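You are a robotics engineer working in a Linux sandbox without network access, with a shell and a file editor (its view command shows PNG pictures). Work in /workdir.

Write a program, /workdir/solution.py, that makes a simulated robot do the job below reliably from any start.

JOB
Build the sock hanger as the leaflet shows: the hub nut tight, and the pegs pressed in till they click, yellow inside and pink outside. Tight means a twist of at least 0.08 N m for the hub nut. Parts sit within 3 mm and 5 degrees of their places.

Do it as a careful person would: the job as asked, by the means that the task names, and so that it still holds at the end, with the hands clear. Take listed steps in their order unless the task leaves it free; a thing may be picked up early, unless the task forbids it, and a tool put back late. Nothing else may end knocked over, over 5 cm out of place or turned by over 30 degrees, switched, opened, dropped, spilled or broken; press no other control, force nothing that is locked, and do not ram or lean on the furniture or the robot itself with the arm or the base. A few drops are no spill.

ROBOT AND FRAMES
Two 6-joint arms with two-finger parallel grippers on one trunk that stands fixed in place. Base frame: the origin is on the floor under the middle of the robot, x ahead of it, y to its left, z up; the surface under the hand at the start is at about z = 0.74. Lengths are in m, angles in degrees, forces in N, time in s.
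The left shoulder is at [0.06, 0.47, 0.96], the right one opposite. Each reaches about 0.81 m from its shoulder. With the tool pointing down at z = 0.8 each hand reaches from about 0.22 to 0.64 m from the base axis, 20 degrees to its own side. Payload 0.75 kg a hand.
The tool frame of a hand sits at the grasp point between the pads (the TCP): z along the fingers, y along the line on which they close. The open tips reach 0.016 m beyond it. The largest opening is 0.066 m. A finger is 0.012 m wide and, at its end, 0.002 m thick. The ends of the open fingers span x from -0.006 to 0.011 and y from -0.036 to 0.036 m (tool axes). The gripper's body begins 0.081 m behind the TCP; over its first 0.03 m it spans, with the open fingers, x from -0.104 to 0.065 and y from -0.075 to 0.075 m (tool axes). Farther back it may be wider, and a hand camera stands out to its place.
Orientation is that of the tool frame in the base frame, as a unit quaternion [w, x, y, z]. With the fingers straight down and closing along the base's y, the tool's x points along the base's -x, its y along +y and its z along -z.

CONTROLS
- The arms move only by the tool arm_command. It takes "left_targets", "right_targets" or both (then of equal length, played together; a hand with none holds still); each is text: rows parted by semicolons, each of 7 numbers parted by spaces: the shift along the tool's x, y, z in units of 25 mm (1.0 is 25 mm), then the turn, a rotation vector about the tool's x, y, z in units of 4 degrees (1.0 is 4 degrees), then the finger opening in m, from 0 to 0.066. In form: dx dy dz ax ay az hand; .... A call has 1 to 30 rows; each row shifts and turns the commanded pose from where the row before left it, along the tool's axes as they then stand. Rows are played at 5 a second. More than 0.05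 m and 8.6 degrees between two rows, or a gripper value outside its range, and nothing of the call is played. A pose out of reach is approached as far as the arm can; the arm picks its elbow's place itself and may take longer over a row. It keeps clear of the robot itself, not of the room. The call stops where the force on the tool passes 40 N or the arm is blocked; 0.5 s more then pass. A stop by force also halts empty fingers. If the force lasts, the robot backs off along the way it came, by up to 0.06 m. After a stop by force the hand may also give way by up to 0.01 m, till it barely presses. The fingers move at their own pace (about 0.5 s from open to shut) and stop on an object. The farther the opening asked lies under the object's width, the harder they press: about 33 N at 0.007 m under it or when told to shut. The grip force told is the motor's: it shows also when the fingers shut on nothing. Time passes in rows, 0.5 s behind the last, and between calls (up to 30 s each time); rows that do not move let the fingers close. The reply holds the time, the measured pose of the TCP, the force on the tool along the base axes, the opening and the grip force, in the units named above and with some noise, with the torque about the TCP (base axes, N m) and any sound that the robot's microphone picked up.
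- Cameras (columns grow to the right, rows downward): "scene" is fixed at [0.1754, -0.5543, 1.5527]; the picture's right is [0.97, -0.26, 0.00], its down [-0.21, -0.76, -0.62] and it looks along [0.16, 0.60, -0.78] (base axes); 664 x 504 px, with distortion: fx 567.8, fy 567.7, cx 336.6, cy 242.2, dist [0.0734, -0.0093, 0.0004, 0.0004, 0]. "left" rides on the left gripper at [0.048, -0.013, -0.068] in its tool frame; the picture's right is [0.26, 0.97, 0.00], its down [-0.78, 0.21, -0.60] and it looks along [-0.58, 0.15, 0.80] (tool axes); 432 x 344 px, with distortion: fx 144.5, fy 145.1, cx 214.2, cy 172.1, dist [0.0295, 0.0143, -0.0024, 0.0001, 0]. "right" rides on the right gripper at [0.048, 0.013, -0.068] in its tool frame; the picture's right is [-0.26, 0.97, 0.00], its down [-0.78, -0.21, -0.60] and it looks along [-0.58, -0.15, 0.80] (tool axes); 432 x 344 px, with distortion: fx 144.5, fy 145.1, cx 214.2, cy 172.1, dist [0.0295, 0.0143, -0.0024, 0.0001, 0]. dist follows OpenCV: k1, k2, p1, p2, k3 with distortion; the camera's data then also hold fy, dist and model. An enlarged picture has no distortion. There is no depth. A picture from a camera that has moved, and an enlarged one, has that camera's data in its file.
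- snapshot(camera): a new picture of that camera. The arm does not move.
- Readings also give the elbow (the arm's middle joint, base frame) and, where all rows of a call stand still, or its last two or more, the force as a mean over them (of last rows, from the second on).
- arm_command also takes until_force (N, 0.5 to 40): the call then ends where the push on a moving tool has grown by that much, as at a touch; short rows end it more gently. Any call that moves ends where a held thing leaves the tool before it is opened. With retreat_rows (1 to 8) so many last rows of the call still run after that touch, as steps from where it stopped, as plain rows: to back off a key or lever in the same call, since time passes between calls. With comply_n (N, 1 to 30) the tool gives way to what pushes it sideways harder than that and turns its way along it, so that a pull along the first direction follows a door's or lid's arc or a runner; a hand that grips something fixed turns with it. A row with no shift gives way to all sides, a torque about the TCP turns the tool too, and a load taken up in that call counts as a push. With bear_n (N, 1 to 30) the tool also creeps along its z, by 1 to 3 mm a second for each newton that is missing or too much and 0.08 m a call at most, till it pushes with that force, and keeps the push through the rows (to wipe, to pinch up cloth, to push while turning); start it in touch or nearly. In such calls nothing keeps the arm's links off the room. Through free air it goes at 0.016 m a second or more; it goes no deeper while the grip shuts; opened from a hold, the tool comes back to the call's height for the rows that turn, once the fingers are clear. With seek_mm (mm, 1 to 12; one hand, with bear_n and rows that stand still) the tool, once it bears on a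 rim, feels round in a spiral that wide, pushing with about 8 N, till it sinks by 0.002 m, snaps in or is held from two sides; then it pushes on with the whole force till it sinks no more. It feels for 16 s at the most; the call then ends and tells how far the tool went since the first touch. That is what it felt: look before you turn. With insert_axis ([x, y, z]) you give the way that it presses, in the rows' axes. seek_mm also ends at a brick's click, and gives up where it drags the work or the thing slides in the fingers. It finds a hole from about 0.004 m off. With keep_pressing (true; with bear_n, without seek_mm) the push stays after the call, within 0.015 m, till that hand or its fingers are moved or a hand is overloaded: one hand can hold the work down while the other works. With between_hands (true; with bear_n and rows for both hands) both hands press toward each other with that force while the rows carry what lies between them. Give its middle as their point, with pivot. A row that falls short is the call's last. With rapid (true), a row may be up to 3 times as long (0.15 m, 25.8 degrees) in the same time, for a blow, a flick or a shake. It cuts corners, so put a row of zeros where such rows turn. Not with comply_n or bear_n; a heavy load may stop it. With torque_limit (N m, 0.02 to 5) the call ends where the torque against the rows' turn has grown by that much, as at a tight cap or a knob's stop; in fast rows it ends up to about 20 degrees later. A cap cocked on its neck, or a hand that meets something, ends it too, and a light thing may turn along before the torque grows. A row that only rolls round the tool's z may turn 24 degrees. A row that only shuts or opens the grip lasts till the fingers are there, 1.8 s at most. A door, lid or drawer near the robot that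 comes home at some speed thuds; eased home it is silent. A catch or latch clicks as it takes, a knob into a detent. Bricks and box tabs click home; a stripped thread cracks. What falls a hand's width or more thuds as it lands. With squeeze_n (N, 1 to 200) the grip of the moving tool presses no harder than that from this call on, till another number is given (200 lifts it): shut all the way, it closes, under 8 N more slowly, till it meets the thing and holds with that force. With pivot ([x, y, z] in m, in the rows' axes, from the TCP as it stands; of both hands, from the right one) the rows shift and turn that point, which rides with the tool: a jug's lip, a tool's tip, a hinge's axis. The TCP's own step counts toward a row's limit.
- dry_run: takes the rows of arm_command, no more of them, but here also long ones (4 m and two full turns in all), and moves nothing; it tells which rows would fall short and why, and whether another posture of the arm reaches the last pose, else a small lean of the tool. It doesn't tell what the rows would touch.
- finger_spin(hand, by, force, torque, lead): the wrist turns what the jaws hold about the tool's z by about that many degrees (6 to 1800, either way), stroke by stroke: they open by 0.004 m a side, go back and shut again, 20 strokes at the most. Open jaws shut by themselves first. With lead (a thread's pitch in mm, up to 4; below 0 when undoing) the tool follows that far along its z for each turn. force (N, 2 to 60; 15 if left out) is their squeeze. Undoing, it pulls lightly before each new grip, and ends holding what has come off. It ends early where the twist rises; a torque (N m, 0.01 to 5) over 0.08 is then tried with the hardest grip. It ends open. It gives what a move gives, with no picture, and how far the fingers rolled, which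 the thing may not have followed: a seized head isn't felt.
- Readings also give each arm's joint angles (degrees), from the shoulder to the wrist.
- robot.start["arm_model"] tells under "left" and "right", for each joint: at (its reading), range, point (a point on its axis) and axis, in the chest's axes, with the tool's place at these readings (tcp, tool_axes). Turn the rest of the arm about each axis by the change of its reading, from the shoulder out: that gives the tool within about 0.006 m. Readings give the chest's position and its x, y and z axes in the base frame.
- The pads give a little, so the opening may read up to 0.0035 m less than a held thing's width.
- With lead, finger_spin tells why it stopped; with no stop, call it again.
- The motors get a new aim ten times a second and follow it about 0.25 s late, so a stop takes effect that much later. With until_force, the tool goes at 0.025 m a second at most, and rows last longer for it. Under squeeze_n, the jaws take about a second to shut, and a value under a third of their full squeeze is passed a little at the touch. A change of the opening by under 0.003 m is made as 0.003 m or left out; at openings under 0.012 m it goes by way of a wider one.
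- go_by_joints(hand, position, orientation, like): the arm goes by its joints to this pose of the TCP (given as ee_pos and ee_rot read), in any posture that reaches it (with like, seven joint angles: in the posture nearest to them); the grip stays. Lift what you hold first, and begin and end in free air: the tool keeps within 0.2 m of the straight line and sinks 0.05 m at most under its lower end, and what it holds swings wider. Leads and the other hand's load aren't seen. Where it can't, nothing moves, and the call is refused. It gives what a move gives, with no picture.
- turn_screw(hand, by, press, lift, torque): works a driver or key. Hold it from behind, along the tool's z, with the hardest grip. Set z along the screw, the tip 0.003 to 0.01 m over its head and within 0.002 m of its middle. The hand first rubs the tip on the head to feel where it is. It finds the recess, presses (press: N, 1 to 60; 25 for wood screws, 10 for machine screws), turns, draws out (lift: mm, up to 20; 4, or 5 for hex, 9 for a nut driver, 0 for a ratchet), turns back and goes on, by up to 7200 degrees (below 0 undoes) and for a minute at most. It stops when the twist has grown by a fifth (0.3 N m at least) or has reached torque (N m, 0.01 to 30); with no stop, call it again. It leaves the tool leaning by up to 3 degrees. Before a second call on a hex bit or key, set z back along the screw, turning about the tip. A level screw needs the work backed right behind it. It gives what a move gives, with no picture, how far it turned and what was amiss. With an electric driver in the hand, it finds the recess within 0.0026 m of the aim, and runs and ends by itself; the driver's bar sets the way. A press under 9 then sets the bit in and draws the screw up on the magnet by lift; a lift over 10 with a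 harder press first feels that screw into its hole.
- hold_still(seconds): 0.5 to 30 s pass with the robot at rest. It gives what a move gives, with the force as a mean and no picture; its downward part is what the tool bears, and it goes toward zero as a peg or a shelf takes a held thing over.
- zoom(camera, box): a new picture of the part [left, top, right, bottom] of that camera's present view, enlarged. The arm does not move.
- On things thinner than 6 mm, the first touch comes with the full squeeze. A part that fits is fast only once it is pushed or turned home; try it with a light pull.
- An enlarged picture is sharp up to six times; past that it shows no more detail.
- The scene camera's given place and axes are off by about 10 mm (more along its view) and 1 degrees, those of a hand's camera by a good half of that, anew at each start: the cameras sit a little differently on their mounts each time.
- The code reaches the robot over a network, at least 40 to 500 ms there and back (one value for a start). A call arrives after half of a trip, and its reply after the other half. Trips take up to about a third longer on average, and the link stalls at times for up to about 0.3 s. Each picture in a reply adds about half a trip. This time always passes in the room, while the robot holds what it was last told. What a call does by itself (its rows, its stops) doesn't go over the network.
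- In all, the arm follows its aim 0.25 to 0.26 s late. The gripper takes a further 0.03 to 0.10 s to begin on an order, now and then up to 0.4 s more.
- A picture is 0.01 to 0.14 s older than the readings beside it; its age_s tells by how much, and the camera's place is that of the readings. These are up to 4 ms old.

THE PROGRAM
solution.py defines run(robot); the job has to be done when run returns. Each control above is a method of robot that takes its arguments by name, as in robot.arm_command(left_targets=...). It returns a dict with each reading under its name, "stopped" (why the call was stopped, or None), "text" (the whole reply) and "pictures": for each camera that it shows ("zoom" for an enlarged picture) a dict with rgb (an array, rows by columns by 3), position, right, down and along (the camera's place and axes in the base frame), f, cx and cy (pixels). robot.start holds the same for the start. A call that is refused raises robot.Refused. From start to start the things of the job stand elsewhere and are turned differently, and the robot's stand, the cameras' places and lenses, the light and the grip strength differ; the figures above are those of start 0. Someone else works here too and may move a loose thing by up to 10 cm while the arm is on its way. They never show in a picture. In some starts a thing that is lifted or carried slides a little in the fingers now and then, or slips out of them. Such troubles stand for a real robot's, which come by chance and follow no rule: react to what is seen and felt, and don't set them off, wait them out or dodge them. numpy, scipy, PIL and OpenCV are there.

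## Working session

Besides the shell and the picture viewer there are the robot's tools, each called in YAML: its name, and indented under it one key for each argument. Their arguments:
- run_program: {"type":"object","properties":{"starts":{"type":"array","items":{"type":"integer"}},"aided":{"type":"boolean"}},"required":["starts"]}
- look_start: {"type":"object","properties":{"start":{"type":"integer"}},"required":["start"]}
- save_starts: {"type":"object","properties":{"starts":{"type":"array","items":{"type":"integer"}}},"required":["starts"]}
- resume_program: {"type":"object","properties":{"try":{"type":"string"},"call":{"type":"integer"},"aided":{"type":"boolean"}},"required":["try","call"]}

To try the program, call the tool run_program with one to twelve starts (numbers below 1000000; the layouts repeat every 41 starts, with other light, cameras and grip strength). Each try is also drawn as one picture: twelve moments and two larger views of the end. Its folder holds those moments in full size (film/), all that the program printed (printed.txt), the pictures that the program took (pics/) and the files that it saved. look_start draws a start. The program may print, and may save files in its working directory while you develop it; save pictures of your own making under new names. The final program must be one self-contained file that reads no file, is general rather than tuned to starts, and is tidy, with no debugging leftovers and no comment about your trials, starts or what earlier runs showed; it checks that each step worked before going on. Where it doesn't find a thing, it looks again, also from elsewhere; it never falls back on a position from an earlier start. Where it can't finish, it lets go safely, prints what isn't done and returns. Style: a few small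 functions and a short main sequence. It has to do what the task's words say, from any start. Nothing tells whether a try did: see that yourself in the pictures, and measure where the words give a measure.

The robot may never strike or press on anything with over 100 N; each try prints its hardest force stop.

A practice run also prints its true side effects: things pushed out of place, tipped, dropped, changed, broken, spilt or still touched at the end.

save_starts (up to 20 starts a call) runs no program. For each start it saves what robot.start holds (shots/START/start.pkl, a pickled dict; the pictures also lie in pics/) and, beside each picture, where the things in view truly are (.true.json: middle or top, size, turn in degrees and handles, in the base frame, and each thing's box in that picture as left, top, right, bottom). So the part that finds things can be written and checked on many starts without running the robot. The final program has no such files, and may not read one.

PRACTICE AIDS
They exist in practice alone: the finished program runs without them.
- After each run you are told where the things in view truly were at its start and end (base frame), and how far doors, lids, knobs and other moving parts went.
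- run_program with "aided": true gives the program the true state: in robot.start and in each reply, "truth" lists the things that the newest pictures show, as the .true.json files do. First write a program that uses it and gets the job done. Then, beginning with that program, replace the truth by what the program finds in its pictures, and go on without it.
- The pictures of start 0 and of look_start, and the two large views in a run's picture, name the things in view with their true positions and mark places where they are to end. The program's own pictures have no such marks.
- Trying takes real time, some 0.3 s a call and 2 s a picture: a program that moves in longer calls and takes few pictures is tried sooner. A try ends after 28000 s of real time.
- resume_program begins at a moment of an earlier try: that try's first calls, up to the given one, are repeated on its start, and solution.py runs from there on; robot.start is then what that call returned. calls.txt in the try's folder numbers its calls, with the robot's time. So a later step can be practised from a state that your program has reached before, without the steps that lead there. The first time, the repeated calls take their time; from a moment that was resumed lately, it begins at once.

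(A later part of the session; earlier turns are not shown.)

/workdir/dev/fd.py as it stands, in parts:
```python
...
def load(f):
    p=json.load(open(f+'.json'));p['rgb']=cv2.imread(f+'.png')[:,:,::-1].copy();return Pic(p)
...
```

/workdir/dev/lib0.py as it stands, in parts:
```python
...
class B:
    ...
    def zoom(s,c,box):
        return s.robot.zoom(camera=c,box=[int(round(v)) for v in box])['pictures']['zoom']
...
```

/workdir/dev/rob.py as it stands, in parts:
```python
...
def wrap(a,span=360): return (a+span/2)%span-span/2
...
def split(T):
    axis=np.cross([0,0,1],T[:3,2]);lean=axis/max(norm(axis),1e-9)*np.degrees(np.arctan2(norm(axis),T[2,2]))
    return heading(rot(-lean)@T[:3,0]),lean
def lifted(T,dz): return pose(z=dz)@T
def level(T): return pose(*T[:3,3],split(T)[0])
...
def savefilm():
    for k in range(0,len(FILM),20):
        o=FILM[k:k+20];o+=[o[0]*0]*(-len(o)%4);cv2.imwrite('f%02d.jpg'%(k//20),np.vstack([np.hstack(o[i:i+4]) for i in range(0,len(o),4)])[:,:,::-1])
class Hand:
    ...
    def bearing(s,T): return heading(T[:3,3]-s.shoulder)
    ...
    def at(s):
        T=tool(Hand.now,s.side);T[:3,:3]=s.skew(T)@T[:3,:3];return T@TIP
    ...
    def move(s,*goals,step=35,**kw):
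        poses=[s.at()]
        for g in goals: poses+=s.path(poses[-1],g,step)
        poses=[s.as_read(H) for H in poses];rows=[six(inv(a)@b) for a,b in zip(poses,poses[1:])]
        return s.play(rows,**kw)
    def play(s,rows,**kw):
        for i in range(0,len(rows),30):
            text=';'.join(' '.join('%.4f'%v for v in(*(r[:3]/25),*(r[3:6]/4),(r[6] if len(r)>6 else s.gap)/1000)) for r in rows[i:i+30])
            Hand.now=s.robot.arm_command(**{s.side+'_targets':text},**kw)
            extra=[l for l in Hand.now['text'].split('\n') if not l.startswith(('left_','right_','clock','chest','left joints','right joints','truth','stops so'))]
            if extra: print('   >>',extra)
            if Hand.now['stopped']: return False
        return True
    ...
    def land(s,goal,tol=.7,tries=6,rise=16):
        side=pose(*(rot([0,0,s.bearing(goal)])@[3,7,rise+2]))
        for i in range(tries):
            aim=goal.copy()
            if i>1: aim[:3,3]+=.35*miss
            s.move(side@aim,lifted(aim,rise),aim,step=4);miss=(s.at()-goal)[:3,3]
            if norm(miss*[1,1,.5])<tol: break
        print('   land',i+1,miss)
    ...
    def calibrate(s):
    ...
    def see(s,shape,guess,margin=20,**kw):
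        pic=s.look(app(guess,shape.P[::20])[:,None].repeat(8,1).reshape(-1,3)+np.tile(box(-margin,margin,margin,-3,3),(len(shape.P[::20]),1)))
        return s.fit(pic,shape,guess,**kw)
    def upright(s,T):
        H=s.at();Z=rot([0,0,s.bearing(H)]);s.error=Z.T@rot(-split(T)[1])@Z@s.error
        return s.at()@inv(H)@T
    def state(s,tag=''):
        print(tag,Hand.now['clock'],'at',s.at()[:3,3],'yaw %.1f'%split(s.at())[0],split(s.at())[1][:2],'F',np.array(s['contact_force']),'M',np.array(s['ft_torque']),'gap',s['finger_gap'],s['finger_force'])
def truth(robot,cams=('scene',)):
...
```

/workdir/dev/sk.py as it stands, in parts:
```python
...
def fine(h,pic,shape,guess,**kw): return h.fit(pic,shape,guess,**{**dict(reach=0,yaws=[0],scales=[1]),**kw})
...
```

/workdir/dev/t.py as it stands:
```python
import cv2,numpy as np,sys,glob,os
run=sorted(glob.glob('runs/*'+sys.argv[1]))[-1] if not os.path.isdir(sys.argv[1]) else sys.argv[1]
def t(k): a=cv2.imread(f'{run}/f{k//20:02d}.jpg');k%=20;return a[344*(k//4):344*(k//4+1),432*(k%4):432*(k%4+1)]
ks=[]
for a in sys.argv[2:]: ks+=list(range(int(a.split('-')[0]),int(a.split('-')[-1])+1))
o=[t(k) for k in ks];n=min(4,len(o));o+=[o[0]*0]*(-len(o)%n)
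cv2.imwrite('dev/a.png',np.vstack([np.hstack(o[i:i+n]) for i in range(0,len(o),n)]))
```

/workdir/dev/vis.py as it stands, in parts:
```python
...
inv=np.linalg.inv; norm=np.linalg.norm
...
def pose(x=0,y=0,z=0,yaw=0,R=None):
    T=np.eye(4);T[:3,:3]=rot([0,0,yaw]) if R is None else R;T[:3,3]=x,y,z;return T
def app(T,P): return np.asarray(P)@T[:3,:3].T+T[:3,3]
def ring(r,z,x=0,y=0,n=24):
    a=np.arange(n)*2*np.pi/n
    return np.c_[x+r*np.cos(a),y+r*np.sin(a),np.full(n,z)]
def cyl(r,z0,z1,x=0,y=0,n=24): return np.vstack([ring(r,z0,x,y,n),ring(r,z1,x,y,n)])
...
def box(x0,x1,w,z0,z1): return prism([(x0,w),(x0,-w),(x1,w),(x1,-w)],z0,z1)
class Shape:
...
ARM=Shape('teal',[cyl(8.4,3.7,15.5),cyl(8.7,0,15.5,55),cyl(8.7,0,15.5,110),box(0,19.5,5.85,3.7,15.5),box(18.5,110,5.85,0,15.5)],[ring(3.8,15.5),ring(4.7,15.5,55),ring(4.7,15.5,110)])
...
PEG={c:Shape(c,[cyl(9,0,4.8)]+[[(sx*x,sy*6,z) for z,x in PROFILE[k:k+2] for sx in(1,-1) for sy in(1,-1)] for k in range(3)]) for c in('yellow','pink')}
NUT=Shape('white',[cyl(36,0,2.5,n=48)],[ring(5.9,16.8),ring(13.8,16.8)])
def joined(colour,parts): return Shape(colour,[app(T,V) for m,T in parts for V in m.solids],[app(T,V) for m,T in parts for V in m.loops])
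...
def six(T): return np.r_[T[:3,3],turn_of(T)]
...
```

resume_program:
  try: "runs/018_start16"
  call: 265
  aided: true

```text
start 16: the program ran to its end; ended at 762 s after 93 calls; force stops 0; side effects: none; picture: runs/020_start16/film.png
truly, at the start (base frame, m): hanger hub middle [0.494, 0.154, 0.755], turned -13.0 degrees; hanger arm middle [0.23, 0.358, 0.748], turned -106.0 degrees; hanger arm middle [0.309, 0.311, 0.748], turned -85.0 degrees; hanger arm middle [0.432, 0.396, 0.748], turned 10.0 degrees; hanger arm middle [0.513, 0.315, 0.748], turned -26.0 degrees; hanger arm middle [0.6, 0.45, 0.748], turned -16.0 degrees; hanger arm middle [0.321, 0.147, 0.748], turned -113.0 degrees; yellow hanger peg middle [0.4, -0.175, 0.783], turned 28.0 degrees; pink hanger peg middle [0.443, -0.256, 0.783], turned 28.0 degrees; yellow hanger peg middle [0.312, -0.222, 0.783], turned 28.0 degrees; pink hanger peg middle [0.355, -0.303, 0.783], turned 28.0 degrees; yellow hanger peg middle [0.333, -0.263, 0.783], turned 28.0 degrees; pink hanger peg middle [0.334, -0.158, 0.783], turned 28.0 degrees; yellow hanger peg middle [0.378, -0.239, 0.783], turned 28.0 degrees; pink hanger peg middle [0.399, -0.28, 0.783], turned 28.0 degrees; yellow hanger peg middle [0.29, -0.181, 0.783], turned 28.0 degrees
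truly, at the end (base frame, m): hanger hub middle [0.485, 0.176, 0.755], turned -117.0 degrees; hanger arm middle [0.414, 0.12, 0.748], turned -107.0 degrees; hanger arm middle [0.36, 0.189, 0.748], turned -172.0 degrees; hanger arm middle [0.394, 0.265, 0.748], turned 127.0 degrees; hanger arm middle [0.474, 0.275, 0.748], turned 71.0 degrees; hanger arm middle [0.486, 0.126, 0.748], turned -60.0 degrees; hanger arm middle [0.526, 0.205, 0.748], turned 6.0 degrees; yellow hanger peg middle [0.4, -0.175, 0.783], turned 28.0 degrees; pink hanger peg middle [0.443, -0.256, 0.783], turned 28.0 degrees; yellow hanger peg middle [0.312, -0.222, 0.783], turned 28.0 degrees; pink hanger peg middle [0.355, -0.303, 0.783], turned 28.0 degrees; yellow hanger peg middle [0.333, -0.263, 0.783], turned 28.0 degrees; pink hanger peg middle [0.334, -0.158, 0.783], turned 28.0 degrees; yellow hanger peg middle [0.378, -0.239, 0.783], turned 28.0 degrees; pink hanger peg middle [0.399, -0.28, 0.783], turned 28.0 degrees; yellow hanger peg middle [0.29, -0.181, 0.783], turned 28.0 degrees
nut [432.   171.08 761.21] 0.71 in hand [ 2.87  3.25 -3.8 ] [431. 177.] 149.0 [15, 14, 14, 14, 15, 15]
turn 685.2 tcp [434.  174.9 780.1] Fz 9.9 Mz 0.22 gap 0.0297 nut [440.15 175.81 761.69] 0.73 in hand [ 2.42  0.24 -2.47] [438. 177.] -118.0 [14, 14, 14, 14, 14, 14]
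back 690.0 tcp [428.9 178.4 780.2] Fz 0.6 Mz -0.1 gap 0.0399 nut [435.07 162.78 761.35] 0.19 in hand [12.85  4.52 -2.62] [402. 152.] -103.0 [9, -14, -14, -7, 14, 12]
 692.5 tcp [423.8 182.4 809.7] Fz -3.7 Mz 0.01 gap 0.0399 nut [426.34 162.44 759.79] 0.16 in hand [ 18.02   1.2  -33.26] [402. 152.] -103.0 [9, -14, -14, -7, 14, 12]
   land 3 [ 1.04 -0.53  4.51]
reland 703.8 tcp [427.  164.5 789.3] Fz 15.1 Mz -0.11 gap 0.0403 nut [414.24 153.97 758.63] 0.23 in hand [  5.2  -14.07 -14.64] [402. 152.] -103.0 [9, -14, -13, -7, 14, 12]
turn 710.3 tcp [427.7 159.3 789.2] Fz 8.7 Mz 0.05 gap 0.0 nut [415.77 157.25 764.16] 0.72 in hand [-15.98   0.05  -8.91] [411. 159.] -106.0 [9, -3, 0, 1, 10, 9]
back 715.2 tcp [422.7 164.2 789. ] Fz -0.3 Mz -0.05 gap 0.0399 nut [426.   174.73 760.49] 0.43 in hand [-13.37   4.71 -12.58] [431. 181.] -101.0 [-3, 8, 14, 8, -13, -9]
turn 720.6 tcp [427.1 161.3 775.2] Fz 7.9 Mz 0.07 gap 0.0 nut [440.53 177.52 763.31] 0.30 in hand [11.79 14.43  4.19] [445. 184.] -118.0 [11, 14, 14, 14, 2, 14]
back 725.4 tcp [421.9 165.8 775.5] Fz 0.4 Mz -0.05 gap 0.0399 nut [444.59 192.7  762.03] 0.48 in hand [-27.61  25.75   2.59] [445. 211.] -115.0 [8, 14, 12, 4, -11, -10]
 728.0 tcp [418.  169.6 805.9] Fz -3.9 Mz -0.01 gap 0.0399 nut [444.04 192.85 766.59] 0.60 in hand [-22.37  29.72 -23.09] [445. 211.] -115.0 [8, 14, 12, 4, -11, -10]
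   land 3 [-0.46  0.18 -0.19]
reland 740.6 tcp [443.3 195.6 791.4] Fz 2.4 Mz -0.06 gap 0.0399 nut [448.32 196.79 768.  ] 0.52 in hand [-4.12  5.2  -7.38] [445. 211.] -115.0 [8, 14, 12, 4, -11, -10]
turn 746.8 tcp [446.8 194.  789.2] Fz 8.7 Mz 0.06 gap 0.0 nut [454.79 208.58 769.37] 0.58 in hand [ 6.1  13.5  -3.83] [447. 211.] -117.0 [9, 14, 14, 7, -9, -6]
back 751.6 tcp [439.6 195.8 789.3] Fz -0.4 Mz 0.0 gap 0.0399 nut [447.66 189.51 773.88] 0.45 in hand [3.66 7.51 0.74] [443. 198.] -117.0 [9, 5, 5, 8, -3, 3]
 754.2 tcp [435.1 199.3 818.6] Fz -2.9 Mz -0.08 gap 0.0399 nut [445.54 188.78 776.89] 0.38 in hand [  9.31  10.29 -25.07] [443. 198.] -117.0 [10, 5, 4, 8, -3, 3]
   land 2 [ 0.27 -0.14  0.62]
reland 761.4 tcp [445.5 191.3 802.5] Fz 2.6 Mz -0.04 gap 0.0399 nut [446.74 186.77 777.8 ] 0.45 in hand [ 0.93  0.69 -8.72] [443. 198.] -117.0 [10, 5, 4, 8, -3, 3]
```

```bash
cd /workdir; cut -c1-220 runs/020_start16/printed.txt | head -24
```

```text
 508.8 tcp [444.1 170.8 795.7] Fz 5.8 Mz 0.0 gap 0.0297 nut [439.71 172.97 772.37] 0.90 in hand [ 0.36  0.71 -7.49] [441. 174.] -13.0 [-1, -3, -4, -3, 0, -2]
 518.0 tcp [443.5 173.5 832.8] Fz -2.3 Mz -0.07 gap 0.0437 nut [443.54 167.19 774.72] 0.89 in hand [  2.32  -1.34 -42.11] [441. 174.] -13.0 [-1, -3, -4, -3, 0, -2]
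   land 3 [-0.73  0.99  0.39]
 529.0 tcp [442.5 170.8 799.1] Fz 1.5 Mz -0.04 gap 0.0437 nut [443.12 168.14 772.47] 0.81 in hand [ -0.96   0.3  -10.63] [441. 174.] -13.0 [-1, -3, -4, -3, 0, -2]
centred 534.1 tcp [440.2 171.6 795.2] Fz 0.7 Mz -0.06 gap 0.0444 nut [442.91 168.98 772.14] 0.82 in hand [-0.55  2.59 -7.03] [442. 174.] -11.0 [-4, -6, -6, -5, -3, -4]
one 543.9 tcp [437.2 172.3 787.6] Fz -1.7 Mz -0.06 gap 0.0403 nut [438.82 174.01 770.54] 0.82 in hand [-4.87  2.12 -1.05] [438. 179.] -6.0 [-12, -10, -8, -10, -13, -12]
 546.5 tcp [435.4 175.4 821.2] Fz -3.6 Mz -0.05 gap 0.0403 nut [439.52 173.26 772.01] 0.84 in hand [  0.44   5.08 -32.98] [438. 179.] -6.0 [-12, -10, -8, -10, -13, -12]
   land 3 [-0.99 -0.1  -0.29]
reland 557.3 tcp [438.2 175.8 796.7] Fz 2.2 Mz -0.01 gap 0.0403 nut [439.35 173.68 771.52] 0.79 in hand [-1.46  0.86 -9.19] [438. 179.] -6.0 [-12, -10, -8, -10, -13, -12]
one 567.4 tcp [434.6 177.9 787.1] Fz -1.3 Mz -0.05 gap 0.0403 nut [437.43 178.95 769.42] 0.79 in hand [-4.21  3.07 -1.66] [437. 184.] -6.0 [-13, -10, -5, -6, -14, -11]
 570.1 tcp [431.2 181.2 820.6] Fz -3.6 Mz -0.03 gap 0.0403 nut [437.81 178.24 770.73] 0.91 in hand [  1.26   7.35 -33.61] [437. 184.] -6.0 [-13, -10, -5, -6, -14, -11]
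   land 3 [0.27 0.3  0.36]
reland 581.1 tcp [437.8 181.1 796.1] Fz 2.2 Mz -0.05 gap 0.0403 nut [438.12 178.8  770.26] 0.78 in hand [-1.24  0.08 -9.84] [437. 184.] -6.0 [-13, -10, -5, -6, -14, -11]
one 591.9 tcp [432.4 183.1 786.6] Fz -0.9 Mz -0.07 gap 0.0403 nut [429.26 174.23 768.31] 0.78 in hand [ 5.32 -3.67 -2.17] [428. 179.] -4.0 [-7, -5, -4, -13, -12, -14]
 594.5 tcp [429.3 185.4 818.8] Fz -3.0 Mz -0.06 gap 0.0403 nut [429.82 173.39 769.59] 0.91 in hand [  9.86   0.42 -32.84] [428. 179.] -4.0 [-7, -5, -4, -13, -12, -14]
   land 3 [-0.24  0.41  0.12]
reland 605.4 tcp [429.3 176.4 794.7] Fz 2.3 Mz -0.07 gap 0.0403 nut [429.07 173.69 768.78] 0.79 in hand [-0.96 -0.5  -9.93] [428. 179.] -4.0 [-7, -5, -4, -13, -12, -14]
turn 612.5 tcp [432.4 175.2 792.1] Fz 8.1 Mz 0.08 gap 0.029 nut [434.44 175.6  767.16] 0.90 in hand [-1.79  0.37 -8.96] [431. 177.] -5.0 [-5, -5, -5, -12, -8, -10]
back 617.3 tcp [427.2 177.7 792.2] Fz 0.1 Mz -0.06 gap 0.0403 nut [430.97 172.84 767.27] 0.81 in hand [ 1.91  3.45 -8.84] [430. 178.] -4.0 [-6, -6, -6, -13, -10, -12]
turn 623.9 tcp [430.4 173.8 789.8] Fz 10.5 Mz 0.06 gap 0.0294 nut [435.12 174.51 766.04] 0.91 in hand [ 1.06  0.26 -7.78] [432. 176.] -8.0 [0, -1, -2, -8, -3, -5]
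back 628.7 tcp [425.3 178.2 789.7] Fz 0.2 Mz -0.07 gap 0.0403 nut [422.74 172.47 766.03] 0.81 in hand [ 2.17 -2.85 -7.62] [421. 178.] -2.0 [-6, -2, -2, -14, -12, -14]
turn 635.7 tcp [429.8 173.  787.3] Fz 9.1 Mz 0.11 gap 0.0294 nut [434.16 173.75 764.42] 0.88 in hand [ 0.7   0.29 -6.9 ] [432. 175.] -4.0 [-2, -5, -7, -10, -3, -4]
back 640.4 tcp [425.2 176.1 787.5] Fz 0.4 Mz -0.04 gap 0.0406 nut [430.06 176.66 764.53] 0.87 in hand [-3.34  5.28 -6.88] [429. 182.] 1.0 [-14, -12, -10, -13, -13, -11]
turn 647.8 tcp [435.3 175.  785.3] Fz 8.2 Mz 0.06 gap 0.029 nut [434.26 174.49 763.04] 0.85 in hand [-5.02  0.02 -6.24] [431. 176.] -7.0 [1, -2, -2, -5, 1, 1]
```

```bash
cd /workdir; cut -c1-220 runs/020_start16/printed.txt | sed -n 25,36p; grep -n "" runs/020_start16/calls.txt | awk '$2>645 && $2<692' | cut -d: -f2 | tr '\n' ';'
```

```text
back 652.8 tcp [427.3 176.8 785. ] Fz 0.1 Mz -0.05 gap 0.0403 nut [428.97 171.88 762.97] 0.82 in hand [ 1.66  1.36 -5.97] [428. 178.] -4.0 [-3, -4, -4, -9, -5, -5]
turn 660.3 tcp [429.5 172.9 782.8] Fz 6.9 Mz 0.11 gap 0.0297 nut [433.94 173.51 761.76] 0.79 in hand [ 0.86  0.11 -5.05] [431. 175.] -7.0 [2, -2, -2, -6, 1, 1]
back 665.0 tcp [425.9 176.3 782.7] Fz -0.6 Mz -0.04 gap 0.0395 nut [429.69 174.4  762.14] 0.88 in hand [-1.    3.81 -4.48] [429. 180.] -2.0 [-7, -8, -6, -10, -8, -5]
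turn 672.8 tcp [433.6 173.4 781.5] Fz 9.6 Mz 0.23 gap 0.0294 nut [435.14 173.38 761.62] 0.77 in hand [-2.28  0.09 -3.9 ] [433. 175.] 150.0 [14, 14, 14, 14, 14, 14]
back 677.3 tcp [428.3 177.  781.1] Fz 1.1 Mz -0.04 gap 0.0403 nut [432.   171.08 761.21] 0.71 in hand [ 2.87  3.25 -3.8 ] [431. 177.] 149.0 [15, 14, 14, 14, 15, 15]
turn 685.2 tcp [434.  174.9 780.1] Fz 9.9 Mz 0.22 gap 0.0297 nut [440.15 175.81 761.69] 0.73 in hand [ 2.42  0.24 -2.47] [438. 177.] -118.0 [14, 14, 14, 14, 14, 14]
back 690.0 tcp [428.9 178.4 780.2] Fz 0.6 Mz -0.1 gap 0.0399 nut [435.07 162.78 761.35] 0.19 in hand [12.85  4.52 -2.62] [402. 152.] -103.0 [9, -14, -14, -7, 14, 12]
 692.5 tcp [423.8 182.4 809.7] Fz -3.7 Mz 0.01 gap 0.0399 nut [426.34 162.44 759.79] 0.16 in hand [ 18.02   1.2  -33.26] [402. 152.] -103.0 [9, -14, -14, -7, 14, 12]
   land 3 [ 1.04 -0.53  4.51]
reland 703.8 tcp [427.  164.5 789.3] Fz 15.1 Mz -0.11 gap 0.0403 nut [414.24 153.97 758.63] 0.23 in hand [  5.2  -14.07 -14.64] [402. 152.] -103.0 [9, -14, -13, -7, 14, 12]
turn 710.3 tcp [427.7 159.3 789.2] Fz 8.7 Mz 0.05 gap 0.0 nut [415.77 157.25 764.16] 0.72 in hand [-15.98   0.05  -8.91] [411. 159.] -106.0 [9, -3, 0, 1, 10, 9]
back 715.2 tcp [422.7 164.2 789. ] Fz -0.3 Mz -0.05 gap 0.0399 nut [426.   174.73 760.49] 0.43 in hand [-13.37   4.71 -12.58] [431. 181.] -101.0 [-3, 8, 14, 8, -13, -9]
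314 647.8 s arm_command;315 648.3 s zoom;316 652.8 s arm_command;317 653.3 s zoom;318 660.3 s arm_command;319 660.7 s zoom;320 665.0 s arm_command;321 665.6 s zoom;322 672.8 s arm_command;323 673.2 s zoom;324 677.3 s arm_command;325 677.8 s zoom;326 685.2 s arm_command;327 685.6 s zoom;328 690.0 s arm_command;329 690.4 s zoom;
```

```bash
cd /workdir; cat > dev/n2.py <<'E'
from fd import *
import glob
# engaged nut: solve the flange radius that makes it concentric with the hub
for f,xy,yaw,sw in (('runs/018_start16/pics/*zoom.json',(441,173),77,0),):
  for g in sorted(glob.glob(f))[-25:]: print(g[-14:],end=' ')
print()
p=load(sorted(glob.glob('runs/020_start16/pics/*zoom.png'))[0][:-4]);print(sorted(glob.glob('runs/020_start16/pics/*zoom.png'))[:4],len(glob.glob('runs/020_start16/pics/*zoom.png')))
print(len(glob.glob('runs/019_start16/pics/*zoom.png')),sorted(glob.glob('runs/019_start16/pics/*zoom.png'))[:4])
E
python dev/n2.py; cat > dev/lay2.py <<'E'
import json,glob,numpy as np
S=np.array([[60,470],[60,-470]])
for s in range(40):
    W=[]
    for f in glob.glob(f'shots/{s}/pics/*.true.json'):
        for t in json.load(open(f))['things']:
            if not any(t['name']==u['name'] and t['centre']==u['centre'] for u in W): W.append(t)
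    c=lambda t:np.array(t['centre'][:2])*1000
    out=f'{s:2d}'
    for t in W:
        if 'hub' in t['name']:
            a=np.radians(t['yaw']+90);h=c(t)-47.5*np.array([np.cos(a),np.sin(a)]);out+=' hub(%d,%d) L%d R%d'%(*h,*np.linalg.norm(S-h,axis=1))
    far=[]
    for t in W:
        if 'arm' in t['name']:
            v=c(t)-S[0];d=np.linalg.norm(v)
            if d>520 or c(t)[0]<225: far.append('(%d,%d)%d/%d'%(*c(t),d,abs((t['yaw']-np.degrees(np.arctan2(v[1],v[0]))+90)%180-90)))
    P=np.array([c(t) for t in W if 'peg' in t['name']]);y=[t['yaw'] for t in W if 'peg' in t['name']]
    if len(P):
        d=np.linalg.norm(P-S[1],axis=1);v=P[d.argmax()]-S[1]
        out+=' | pegs%d (%d,%d) R%d-%d/%d'%(len(P),*P.mean(0),d.min(),d.max(),abs((y[0]-np.degrees(np.arctan2(v[1],v[0]))+90)%180-90))
    print(out,'|',*far)
E
python dev/lay2.py
```

```text
/308_zoom.json /310_zoom.json /312_zoom.json /314_zoom.json /317_zoom.json /319_zoom.json /321_zoom.json /323_zoom.json /325_zoom.json /327_zoom.json /329_zoom.json /331_zoom.json /334_zoom.json /336_zoom.json /338_zoom.json /340_zoom.json /342_zoom.json /344_zoom.json /346_zoom.json /348_zoom.json /350_zoom.json /353_zoom.json /355_zoom.json /357_zoom.json /359_zoom.json 
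['runs/020_start16/pics/311_zoom.png', 'runs/020_start16/pics/313_zoom.png', 'runs/020_start16/pics/317_zoom.png', 'runs/020_start16/pics/322_zoom.png'] 40
43 ['runs/019_start16/pics/311_zoom.png', 'runs/019_start16/pics/313_zoom.png', 'runs/019_start16/pics/317_zoom.png', 'runs/019_start16/pics/320_zoom.png']
 0 hub(365,26) L538 R582 | pegs9 (339,-252) R314-417/7 | (194,218)285/44 (500,187)523/58
 1 hub(361,-114) L657 R465 | pegs9 (334,-373) R246-357/13 | (612,291)580/71 (425,45)560/23
 2 hub(364,78) L495 R627 | pegs9 (436,-176) R412-545/32 | (543,231)538/14
 3 hub(394,92) L504 R654 | pegs9 (287,-234) R258-404/76 |
 4 hub(321,13) L526 R549 | pegs9 (373,-273) R330-434/9 | (500,81)587/1 (612,429)553/89
 5 hub(498,11) L634 R650 | pegs9 (402,-169) R385-521/42 | (552,242)542/15 (596,544)541/19
 6 hub(555,-6) L687 R678 | pegs9 (517,-362) R412-538/23 | (684,316)642/59 (584,150)613/8
 7 hub(307,1) L530 R532 | pegs9 (430,-237) R365-506/58 | (563,318)525/88
 8 hub(494,-31) L663 R617 | pegs9 (360,-339) R281-394/15 |
 9 hub(408,102) L506 R670 | pegs9 (355,-217) R318-465/73 | (219,415)168/51
10 hub(447,47) L573 R646 | pegs9 (518,-224) R447-592/62 | (616,150)641/31 (584,438)524/21
11 hub(329,130) L433 R657 | pegs9 (329,-158) R343-478/36 | (617,368)566/20
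12 hub(404,-87) L655 R515 | pegs9 (295,-299) R249-355/11 | (506,94)583/56 (553,285)526/39
13 hub(605,190) L612 R856 | pegs9 (488,-225) R454-558/7 | (476,135)534/25 (579,362)530/52
14 hub(437,2) L601 R604 | pegs9 (287,-279) R224-365/57 | (497,137)549/74
15 hub(509,249) L500 R847 | pegs9 (392,-224) R359-481/20 |
16 hub(483,107) L557 R716 | pegs9 (360,-230) R338-450/12 | (600,450)540/13
17 hub(389,-97) L655 R497 | pegs9 (365,-371) R258-389/30 | (486,99)564/45 (659,299)622/82 (572,262)552/65
18 hub(471,40) L594 R655 | pegs9 (433,-255) R391-494/6 | (714,305)674/47
19 hub(552,-85) L742 R625 | pegs9 (342,-299) R257-398/57 | (348,27)528/50 (602,360)553/83 (488,134)544/37
20 hub(275,1) L515 R518 | pegs9 (348,-217) R319-450/29 | (573,177)590/64
21 hub(401,-45) L618 R544 | pegs9 (374,-285) R301-432/30 | (646,262)621/79 (456,86)551/31
22 hub(422,14) L582 R604 | pegs9 (473,-287) R412-518/8 | (648,448)588/85 (569,350)522/89
23 hub(513,50) L617 R690 | pegs9 (405,-213) R391-493/5 | (591,331)548/59 (371,45)526/9 (602,140)634/26
24 hub(244,-26) L529 R479 | pegs10 (326,-373) R209-346/54 | (208,294)229/75
25 hub(593,195) L599 R852 | pegs9 (475,-194) R446-566/16 | (668,445)608/73
26 hub(591,104) L645 R783 | pegs9 (371,-3) R488-633/62 | (586,498)526/13
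27 hub(405,127) L486 R689 | pegs10 (482,-112) R479-618/53 | (609,460)549/74
28 hub(429,92) L528 R673 | pegs9 (351,-211) R317-457/54 | (635,372)583/89
29 hub(651,-111) L829 R691 | pegs9 (379,-270) R315-445/27 | (611,182)621/43 (515,-15)665/58 (711,318)668/39 (437,96)531/6
30 hub(350,-39) L586 R519 | pegs9 (273,-243) R242-377/38 | (210,375)177/46
31 hub(515,14) L644 R664 | pegs9 (421,-250) R355-490/34 | (630,398)574/27 (647,202)645/71 (569,176)587/43
32 hub(598,-206) L864 R599 | pegs9 (281,-188) R287-433/68 |
33 hub(290,204) L352 R712 | pegs9 (308,-105) R376-519/82 | (584,494)524/0
34 hub(413,124) L494 R691 | pegs9 (283,-232) R254-400/65 | (223,235)285/83
35 hub(393,51) L535 R619 | pegs9 (270,-186) R280-420/55 | (565,205)570/87
36 hub(426,-9) L603 R588 | pegs9 (367,-264) R297-441/61 | (597,334)553/82 (547,170)571/73
37 hub(507,-109) L732 R574 | pegs9 (273,-334) R186-320/34 | (505,148)549/57
38 hub(556,-164) L805 R582 | pegs9 (318,-307) R237-372/36 | (450,74)555/57 (690,331)645/66
39 hub(490,107) L562 R720 | pegs9 (355,-223) R340-450/11 |
```

View /workdir/dev/m0.png

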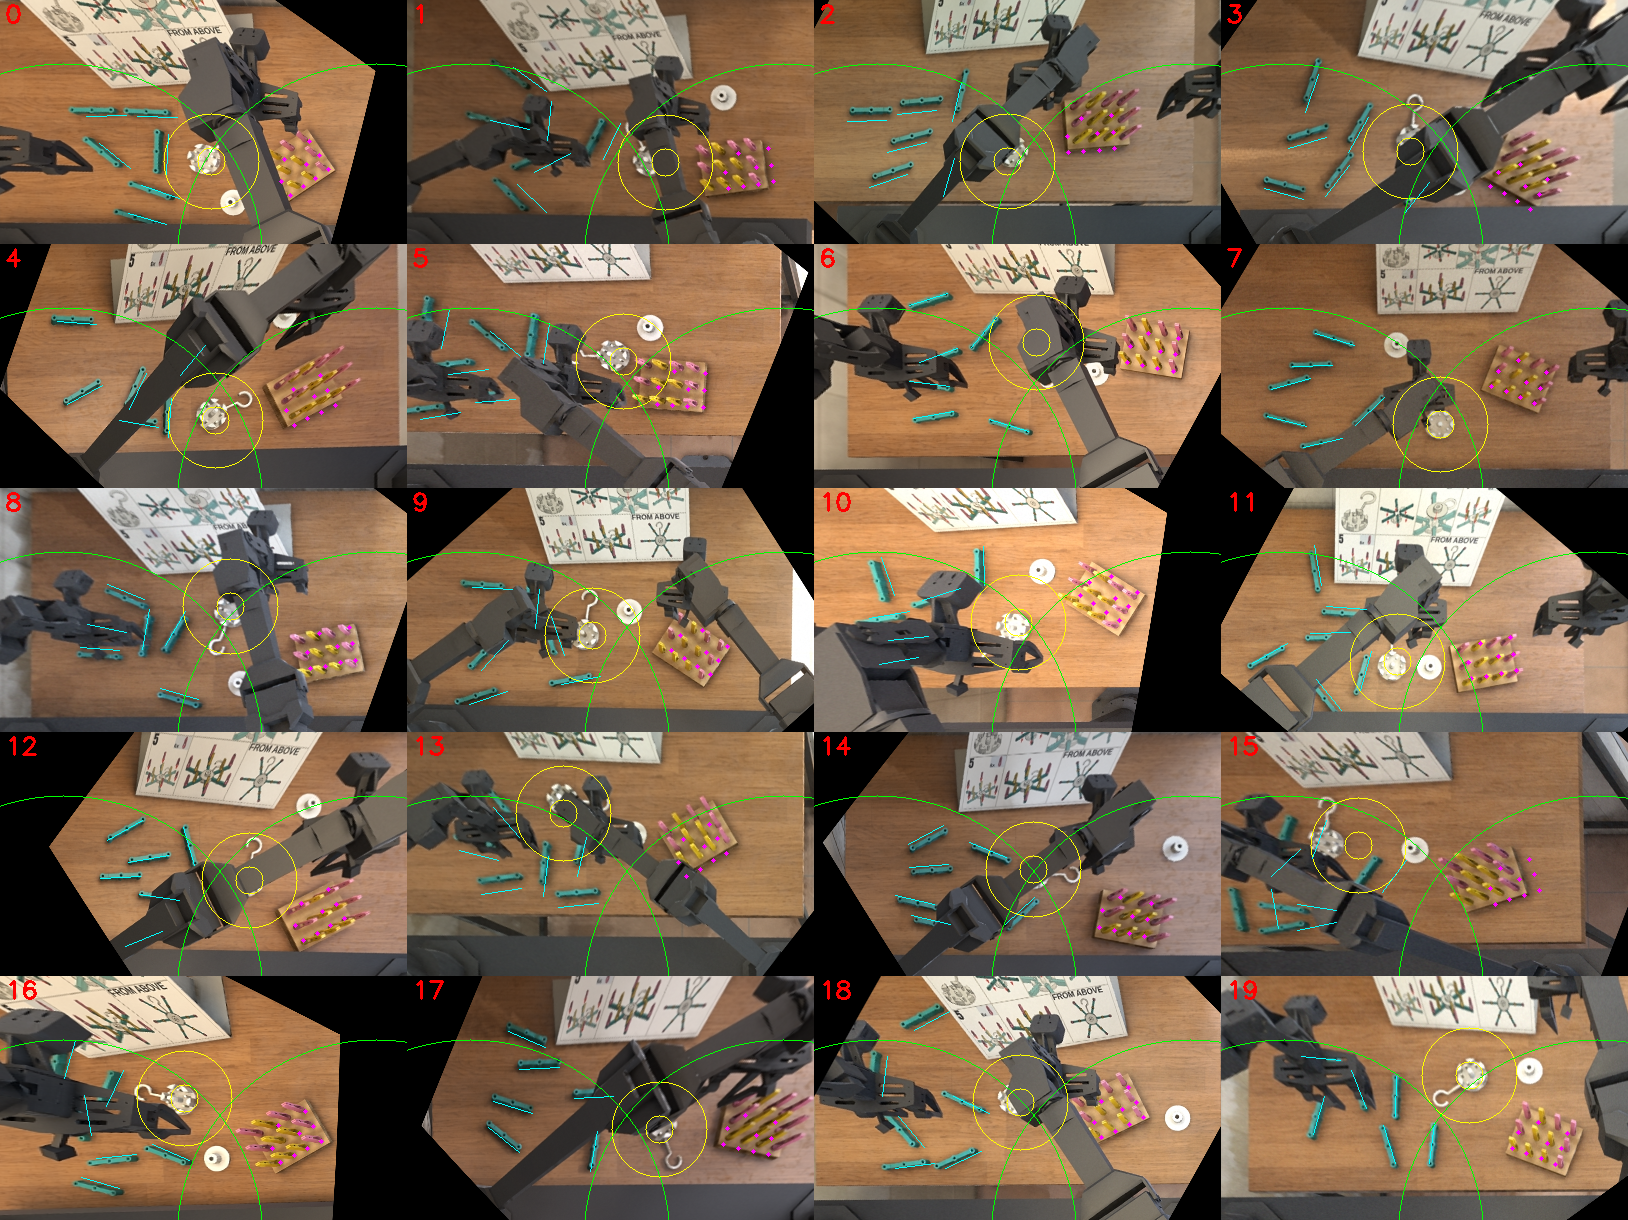

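```bash
cd /workdir; python - <<'E'
s=open('dev/vis.py').read()
s=s.replace("NUT=Shape('white',[cyl(36,0,2.5,n=48)],[ring(5.9,16.8),ring(13.8,16.8)])","NUT=Shape('white',[cyl(37.6,1.4,4,n=48)],[ring(6.15,19),ring(14.4,19)])")
open('dev/vis.py','w').write(s)
E
cat > dev/e12.py <<'E'
def run(robot):
    try: main(robot)
    finally: savefilm()
def row(dz=0,roll=0,gap=0): return np.array([0,0,dz,0,0,roll,gap],float)
def main(robot):
    L=Hand(robot,'left');L.gap=0;R=Hand(robot,'right')
    L.eye,L.error,L.wood,held,hub,D=pickle.load(open('/workdir/runs/016_start16/state.pkl','rb'))
    Hand.now=robot.hold_still(seconds=.5);A=L.at();B=pose(355,55,A[2,3],split(A)[0])
    L.move(lifted(A,40),lifted(B,25),lifted(B,-2),step=8);L.grip(60);L.move(lifted(L.at(),60),pose(330,330,950,180))
    R.calibrate();R.grip(66);R.move(pose(330,-100,900,R.bearing(B)+180))
    W=truth(robot,('scene','right'));hub=W['hub'][0];print(six(hub))
    arms=[T if norm((T-hub)[:2,3])<60 else T@pose(110,0,0,180) for T in W['arm']]
    arm=min(arms,key=lambda T:norm(app(T,[110,0,0])-R.shoulder))
    R.move(arm@pose(55,0,70)@pose(-20))
    T,q=R.see(ARM,arm,reach=25,stiff=[0,0,0,20,3,0]);print('arm',six(inv(arm)@T),q);arm=T
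    T,q=R.see(NUT,lifted(hub,16),reach=25,stiff=[0,0,0,0,0,100]);print('nut',six(T),q);T2=R.upright(T);arm=T2@inv(T)@arm;arm=level(arm)
    for colour,x in(('yellow',55),('pink',110)):
        R.move(lifted(R.at(),60),pose(300,-230,950,180));W=truth(robot,('scene','right'));peg=W[colour][0];shape=PEG[colour]
        if abs(wrap(split(peg)[0]-R.bearing(peg)-180))>90: peg=peg@pose(yaw=180)
        grip=pose(0,0,15);R.gap=26;R.move(lifted(peg,90))
        T,q=R.see(shape,peg,reach=18,stiff=[0,0,0,20,20,0]);print('peg',six(inv(peg)@T),q);peg=level(T)
        R.land(lifted(peg,66),tries=2);T,q=R.see(shape,peg,margin=8,reach=5,stiff=[0,0,0,20,20,0]);print('peg',six(inv(peg)@T),q);peg=level(T)
        R.move(peg@grip,step=6);print(six(inv(peg)@R.at()));R.grip(0);R.state('grip');R.held=shape,inv(R.at())@peg
        T,q=R.see(shape,peg,margin=6,reach=4,stiff=[0,0,0,20,0,0]);print('peg',six(inv(R.at())@T),q)
        for i in range(4): R.move(lifted(R.at(),8),step=4);R.state('pull')
        R.move(lifted(R.at(),85),step=8);R.state('up')
        T,q=R.see(shape,R.at()@R.held[1],margin=6,reach=4,stiff=[0,0,0,20,0,0]);R.held=shape,inv(R.at())@T;print('held',six(R.held[1]),q)
        def look(reach=0):
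            nonlocal arm
            pic=R.look(app(arm,box(10,120,25,0,45)))
            T,q=fine(R,pic,shape,R.at()@R.held[1],stiff=[0,0,0,20,0,0],ref=R.at());R.held=shape,inv(R.at())@T
            arm,q2=fine(R,pic,ARM,arm,reach=reach,stiff=[0,0,0,30,3,0],ref=level(arm));e=six(inv(arm@pose(x,0,15.5))@T);print('  rel',e,'%.2f %.2f'%(q,q2),'held',six(R.held[1]),[t['centre'] for t in R.truth if 'peg' in t['name'] and t['centre'][1]>-.12]);return e
        goal=lambda z:level(arm)@pose(x,0,15.5+z)@inv(R.held[1])
        R.move(goal(90),goal(45));look(15);R.land(goal(20),tries=1);look()
        for i in range(4):
            R.land(goal(7),tries=1,rise=22);R.state('land');e=look()
            if e[2]<9.5: break
        for i in range(6):
            R.move(lifted(R.at(),-4),step=2);R.state('down');e=look()
        R.play([row(-6)]*2);R.grip(26);R.held=None;R.move(lifted(R.at(),90),step=8);R.see(shape,arm@pose(x,0,15.5))
    pickle.dump((R.eye,R.error,R.wood,arm),open('state.pkl','wb'))
E
cat dev/vis.py dev/rob.py dev/sk.py dev/e12.py > solution.py
```

```text
(no output)
```

resume_program:
  try: "runs/020_start16"
  call: 323
  aided: true

```text
start 16: the program ran to its end; ended at 823 s after 93 calls; force stops 0; side effects: none; picture: runs/021_start16/film.png
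truly, at the start (base frame, m): hanger hub middle [0.494, 0.154, 0.755], turned -13.0 degrees; hanger arm middle [0.23, 0.358, 0.748], turned -106.0 degrees; hanger arm middle [0.309, 0.311, 0.748], turned -85.0 degrees; hanger arm middle [0.432, 0.396, 0.748], turned 10.0 degrees; hanger arm middle [0.513, 0.315, 0.748], turned -26.0 degrees; hanger arm middle [0.6, 0.45, 0.748], turned -16.0 degrees; hanger arm middle [0.321, 0.147, 0.748], turned -113.0 degrees; yellow hanger peg middle [0.4, -0.175, 0.783], turned 28.0 degrees; pink hanger peg middle [0.443, -0.256, 0.783], turned 28.0 degrees; yellow hanger peg middle [0.312, -0.222, 0.783], turned 28.0 degrees; pink hanger peg middle [0.355, -0.303, 0.783], turned 28.0 degrees; yellow hanger peg middle [0.333, -0.263, 0.783], turned 28.0 degrees; pink hanger peg middle [0.334, -0.158, 0.783], turned 28.0 degrees; yellow hanger peg middle [0.378, -0.239, 0.783], turned 28.0 degrees; pink hanger peg middle [0.399, -0.28, 0.783], turned 28.0 degrees; yellow hanger peg middle [0.29, -0.181, 0.783], turned 28.0 degrees
truly, at the end (base frame, m): hanger hub middle [0.315, 0.012, 0.755], turned 155.0 degrees; hanger arm middle [0.261, 0.093, 0.748], turned 152.0 degrees; hanger arm middle [0.331, 0.139, 0.748], turned 92.0 degrees; hanger arm middle [0.402, 0.105, 0.748], turned 36.0 degrees; hanger arm middle [0.414, 0.03, 0.748], turned -15.0 degrees; hanger arm middle [0.27, 0.002, 0.748], turned -139.0 degrees; hanger arm middle [0.352, -0.025, 0.748], turned -75.0 degrees; yellow hanger peg middle [0.32, 0.025, 0.767], turned 125.0 degrees; pink hanger peg middle [0.256, -0.014, 0.764], turned -139.0 degrees; yellow hanger peg middle [0.305, -0.23, 0.783], turned 24.0 degrees; pink hanger peg middle [0.343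, -0.314, 0.783], turned 23.0 degrees; yellow hanger peg middle [0.323, -0.271, 0.783], turned 24.0 degrees; pink hanger peg middle [0.332, -0.167, 0.783], turned 24.0 degrees; yellow hanger peg middle [0.369, -0.251, 0.783], turned 24.0 degrees; pink hanger peg middle [0.388, -0.293, 0.783], turned 23.0 degrees; yellow hanger peg middle [0.286, -0.187, 0.783], turned 25.0 degrees
19 -274.78  786.13] yaw -179.8 [-0.97  1.82] F [ 0.3  0.9 -3.8] M [ 0.05 -0.09 -0.04] gap 0.0109 28.8
up 790.1 at [ 437.99 -274.53  870.63] yaw -179.6 [-1.08  1.82] F [-0.7  1.3 -2.6] M [ 0.   -0.11 -0.05] gap 0.0109 29.1
held [ 3.75  0.   -9.6   0.34 -0.02  0.57] 0.8404907975460123
  rel [-20.94  -4.85  64.24   0.71   1.77 -11.01] 0.88 0.68 held [ 3.69  0.02 -9.89  0.27  0.02  0.49] [[0.323, 0.032, 0.767], [0.254, -0.014, 0.845]]
   land 1 [-4.16  0.57 -0.96]
  rel [ 3.31  1.6  17.2   0.05  0.04  1.61] 0.82 0.38 held [ 3.82  0.02 -9.6   0.21 -0.14  0.41] [[0.323, 0.032, 0.767], [0.24, -0.031, 0.801]]
   land 1 [0.38 0.73 1.5 ]
land 803.0 at [253.14 -24.76 769.39] yaw -135.2 [0.29 0.01] F [ 0.  -0.3  6.9] M [-0.1   0.11 -0.02] gap 0.0109 28.6
  rel [-0.89  0.22  8.06 -0.09  0.07 -0.44] 0.90 0.37 held [ 3.82  0.   -9.56  0.13 -0.2   0.31] [[0.323, 0.032, 0.767], [0.242, -0.027, 0.793]]
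down 804.9 at [253.24 -24.66 769.39] yaw -135.2 [0.29 0.01] F [-0.5  1.3 11.7] M [-0.23  0.22  0.01] gap 0.0109 29.2
  rel [-1.84 -0.62  7.22 -0.13 -0.14 -0.96] 0.84 0.40 held [ 3.85  0.   -9.61  0.08 -0.25  0.21] [[0.323, 0.032, 0.767], [0.242, -0.027, 0.793]]
down 806.9 at [253.74 -23.45 769.47] yaw -135.2 [0.66 0.04] F [-0.8 -2.9 14.7] M [-0.24  0.27  0.01] gap 0.0109 29.3
  rel [-1.73 -1.54  6.91 -0.41  0.1  -1.83] 0.89 0.38 held [ 3.9   0.01 -9.55  0.09 -0.4   0.28] [[0.323, 0.033, 0.767], [0.243, -0.026, 0.793]]
down 809.0 at [254.5  -22.16 769.15] yaw -135.2 [ 1.   -0.19] F [-2.6 -4.8 17.4] M [-0.22  0.3  -0.01] gap 0.0109 29.5
  rel [-2.97 -0.21  6.83 -0.5  -2.48 -0.92] 0.90 0.43 held [ 4.67 -0.02 -9.06  0.1  -3.32  0.28] [[0.323, 0.033, 0.767], [0.244, -0.024, 0.793]]
down 811.0 at [256.53 -20.39 767.82] yaw -135.5 [ 1.55 -0.34] F [-0.5 -5.3 19.1] M [-0.13  0.31 -0.02] gap 0.0109 28.9
  rel [-5.87  0.07  5.32 -0.88 -7.4  -0.7 ] 0.80 0.40 held [ 5.85  0.1  -9.84  0.06 -8.76  0.42] [[0.323, 0.033, 0.767], [0.248, -0.022, 0.793]]
down 812.9 at [259.02 -18.   765.68] yaw -135.7 [ 2.2 -0.7] F [-0.1 -2.9 19.1] M [-0.08  0.35 -0.02] gap 0.0109 29.1
  rel [ -8.2    0.11   9.59  -1.31 -16.56   0.24] 0.86 0.65 held [  8.03   0.02  -6.51  -0.24 -18.42   0.1 ] [[0.323, 0.033, 0.767], [0.252, -0.019, 0.792]]
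down 814.9 at [260.03 -16.53 764.48] yaw -135.7 [ 2.46 -0.72] F [-1.2 -4.8 20.5] M [-0.13  0.4  -0.03] gap 0.0109 28.8
  rel [ -8.89   0.27  10.04  -1.8  -20.06  -1.5 ] 0.81 0.71 held [  8.73   0.04  -5.52  -0.25 -22.5   -0.08] [[0.323, 0.033, 0.767], [0.254, -0.017, 0.791]]
```

```bash
cd /workdir; cut -c1-220 runs/021_start16/printed.txt | head -42
```

```text
fingers [ 8.88 -1.93  8.73 -0.   -0.    0.  ] 0.580110497237569
[ 343.17   62.28  740.     -0.     -0.   -122.  ]
arm [  2.66  17.86 -13.96  -0.01   0.09   4.62] 0.34563758389261745
nut [ 351.78   50.31  755.9     2.03   -6.69 -121.88] 0.412751677852349
peg [-7.43 10.17 -8.05  0.02  0.01  4.98] 0.37158469945355194
   land 2 [0.09 0.29 0.54]
peg [ 3.29 -5.22  4.27  0.13 -0.02  4.93] 0.3157894736842105
[ 1.21  6.2  13.5   0.15 -0.26 -0.99]
grip 718.8 at [ 407.59 -181.75  767.02] yaw -142.9 [-0.27  0.13] F [-1.2 -1.4  1.3] M [ 0.06 -0.04 -0.01] gap 0.0109 28.9
peg [ -0.79  -0.2  -12.32  -0.4    1.3   -3.01] 0.7548387096774194
pull 720.8 at [ 405.35 -184.    767.07] yaw -142.8 [-0.82  0.67] F [ 0.5  0.5 -2.7] M [ 0.06 -0.13 -0.02] gap 0.0109 29.6
pull 722.1 at [ 403.42 -185.34  771.11] yaw -142.9 [-1.33  1.1 ] F [ 2.1  2.8 -3.8] M [ 0.04 -0.09 -0.06] gap 0.0109 28.8
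pull 723.4 at [ 402.79 -186.15  778.62] yaw -142.9 [-1.37  1.21] F [ 1.8  1.5 -2.9] M [ 0.05 -0.11 -0.02] gap 0.0109 29.4
pull 724.7 at [ 401.54 -187.31  786.04] yaw -142.9 [-1.55  1.39] F [-0.7 -0.2 -3.6] M [ 0.05 -0.09 -0.03] gap 0.0109 29.1
up 727.8 at [ 400.05 -187.22  870.44] yaw -142.6 [-1.55  1.39] F [-0.3  0.6 -2.9] M [ 0.04 -0.1  -0.04] gap 0.0109 28.5
held [ -0.76  -0.2  -12.47  -0.34   1.1   -2.76] 0.8
  rel [ 2.27  1.62 50.04  0.43  2.33  5.84] 0.81 0.89 held [ -1.58  -0.18 -15.32  -0.07   1.78   2.89] [[0.279, 0.007, 0.833]]
   land 1 [-2.68  1.16 -0.96]
  rel [-0.16 -0.65 19.97  0.21 -0.5  -2.72] 0.76 0.72 held [ -1.64   0.21 -15.78  -0.22   1.1    0.03] [[0.278, 0.013, 0.803]]
   land 1 [-0.52  0.64  1.43]
land 738.8 at [285.76  11.31 771.27] yaw -136.3 [-0.74  0.85] F [-0.6 -0.2  2.9] M [-0.08  0.05  0.  ] gap 0.0109 29.2
  rel [-0.26 -0.16 10.52 -0.54  0.59 -0.15] 0.87 0.66 held [ -1.45   0.05 -14.16  -0.43   1.51  -0.15] [[0.278, 0.012, 0.792]]
   land 1 [ 1.26 -0.49  5.03]
land 743.1 at [286.87  10.58 772.59] yaw -136.4 [-1.2   0.78] F [-0.1  0.6 11.2] M [-0.21  0.16 -0.03] gap 0.0109 29.1
  rel [0.46 1.2  9.17 0.03 0.54 0.71] 0.85 0.13 held [ -1.65   0.09 -14.98  -0.3    1.94  -0.01] [[0.279, 0.012, 0.793]]
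down 745.1 at [287.3   11.32 772.78] yaw -136.3 [-1.04  0.71] F [-3.  -4.  12.9] M [-0.21  0.21 -0.04] gap 0.0109 29.2
  rel [ 0.47 -1.72 10.57 -0.18 -0.14  3.54] 0.91 0.17 held [ -1.23   0.03 -13.75  -0.45   1.1   -0.01] [[0.28, 0.013, 0.793]]
down 747.1 at [287.51  12.94 772.56] yaw -136.5 [-0.65  0.64] F [-2.3 -3.7 17.2] M [-0.25  0.23 -0.06] gap 0.0109 28.9
  rel [ 1.42 -3.47  5.8  -0.34  0.44  5.96] 0.88 0.14 held [ -1.46   0.03 -14.37  -0.34   1.33   0.06] [[0.28, 0.014, 0.793]]
down 749.1 at [288.03  13.58 772.45] yaw -136.5 [-0.5   0.58] F [-5.  -7.9 20.2] M [-0.23  0.33 -0.04] gap 0.0109 29.5
  rel [ 2.64 -3.22  3.46 -0.15 -0.42  5.99] 0.91 0.13 held [ -0.99   0.05 -13.32  -0.14   0.33   0.03] [[0.28, 0.015, 0.793]]
down 751.1 at [288.55  15.   772.13] yaw -136.5 [-0.09  0.49] F [-4.3 -9.3 22.4] M [-0.23  0.36 -0.05] gap 0.0109 28.7
  rel [ 3.53 -3.25  0.97  0.02 -2.09  6.42] 0.91 0.14 held [ -0.35   0.11 -13.06   0.18  -1.66   0.16] [[0.281, 0.016, 0.793]]
down 753.0 at [290.52  17.07 771.39] yaw -136.5 [0.51 0.23] F [-3.1 -9.1 23.7] M [-0.22  0.42 -0.04] gap 0.0109 29.6
  rel [ 4.94 -3.51  0.86 -0.09 -6.9   7.02] 0.95 0.13 held [  1.47   0.06 -12.33   0.04  -7.09   0.32] [[0.284, 0.019, 0.793]]
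down 755.0 at [291.98  18.89 770.66] yaw -136.6 [0.96 0.03] F [-3.1 -7.6 24.9] M [-0.11  0.43 -0.05] gap 0.0109 29.5
  rel [  7.45  -4.73   7.7    0.02 -10.08   2.46] 0.71 0.16 held [  4.28  -0.88  -5.37   0.12 -10.64  -4.95] [[0.286, 0.02, 0.793]]
peg [-3.13  8.73 -2.55  0.02  0.01 -5.45] 0.3526315789473684
   land 2 [0.33 0.25 0.84]
peg [  1.51  -0.39  -2.23  -0.01   0.01 -22.32] 0.41721854304635764
[ 0.45  1.33 13.21  0.15 -0.43  0.48]
grip 781.0 at [ 445.81 -270.97  765.22] yaw -179.5 [-0.16  0.32] F [1.  1.5 0.7] M [-0.03 -0.01  0.05] gap 0.0109 28.7
```

```bash
cd /workdir; python dev/t.py runs/021_start16 0-15
```

```text
(no output)
```

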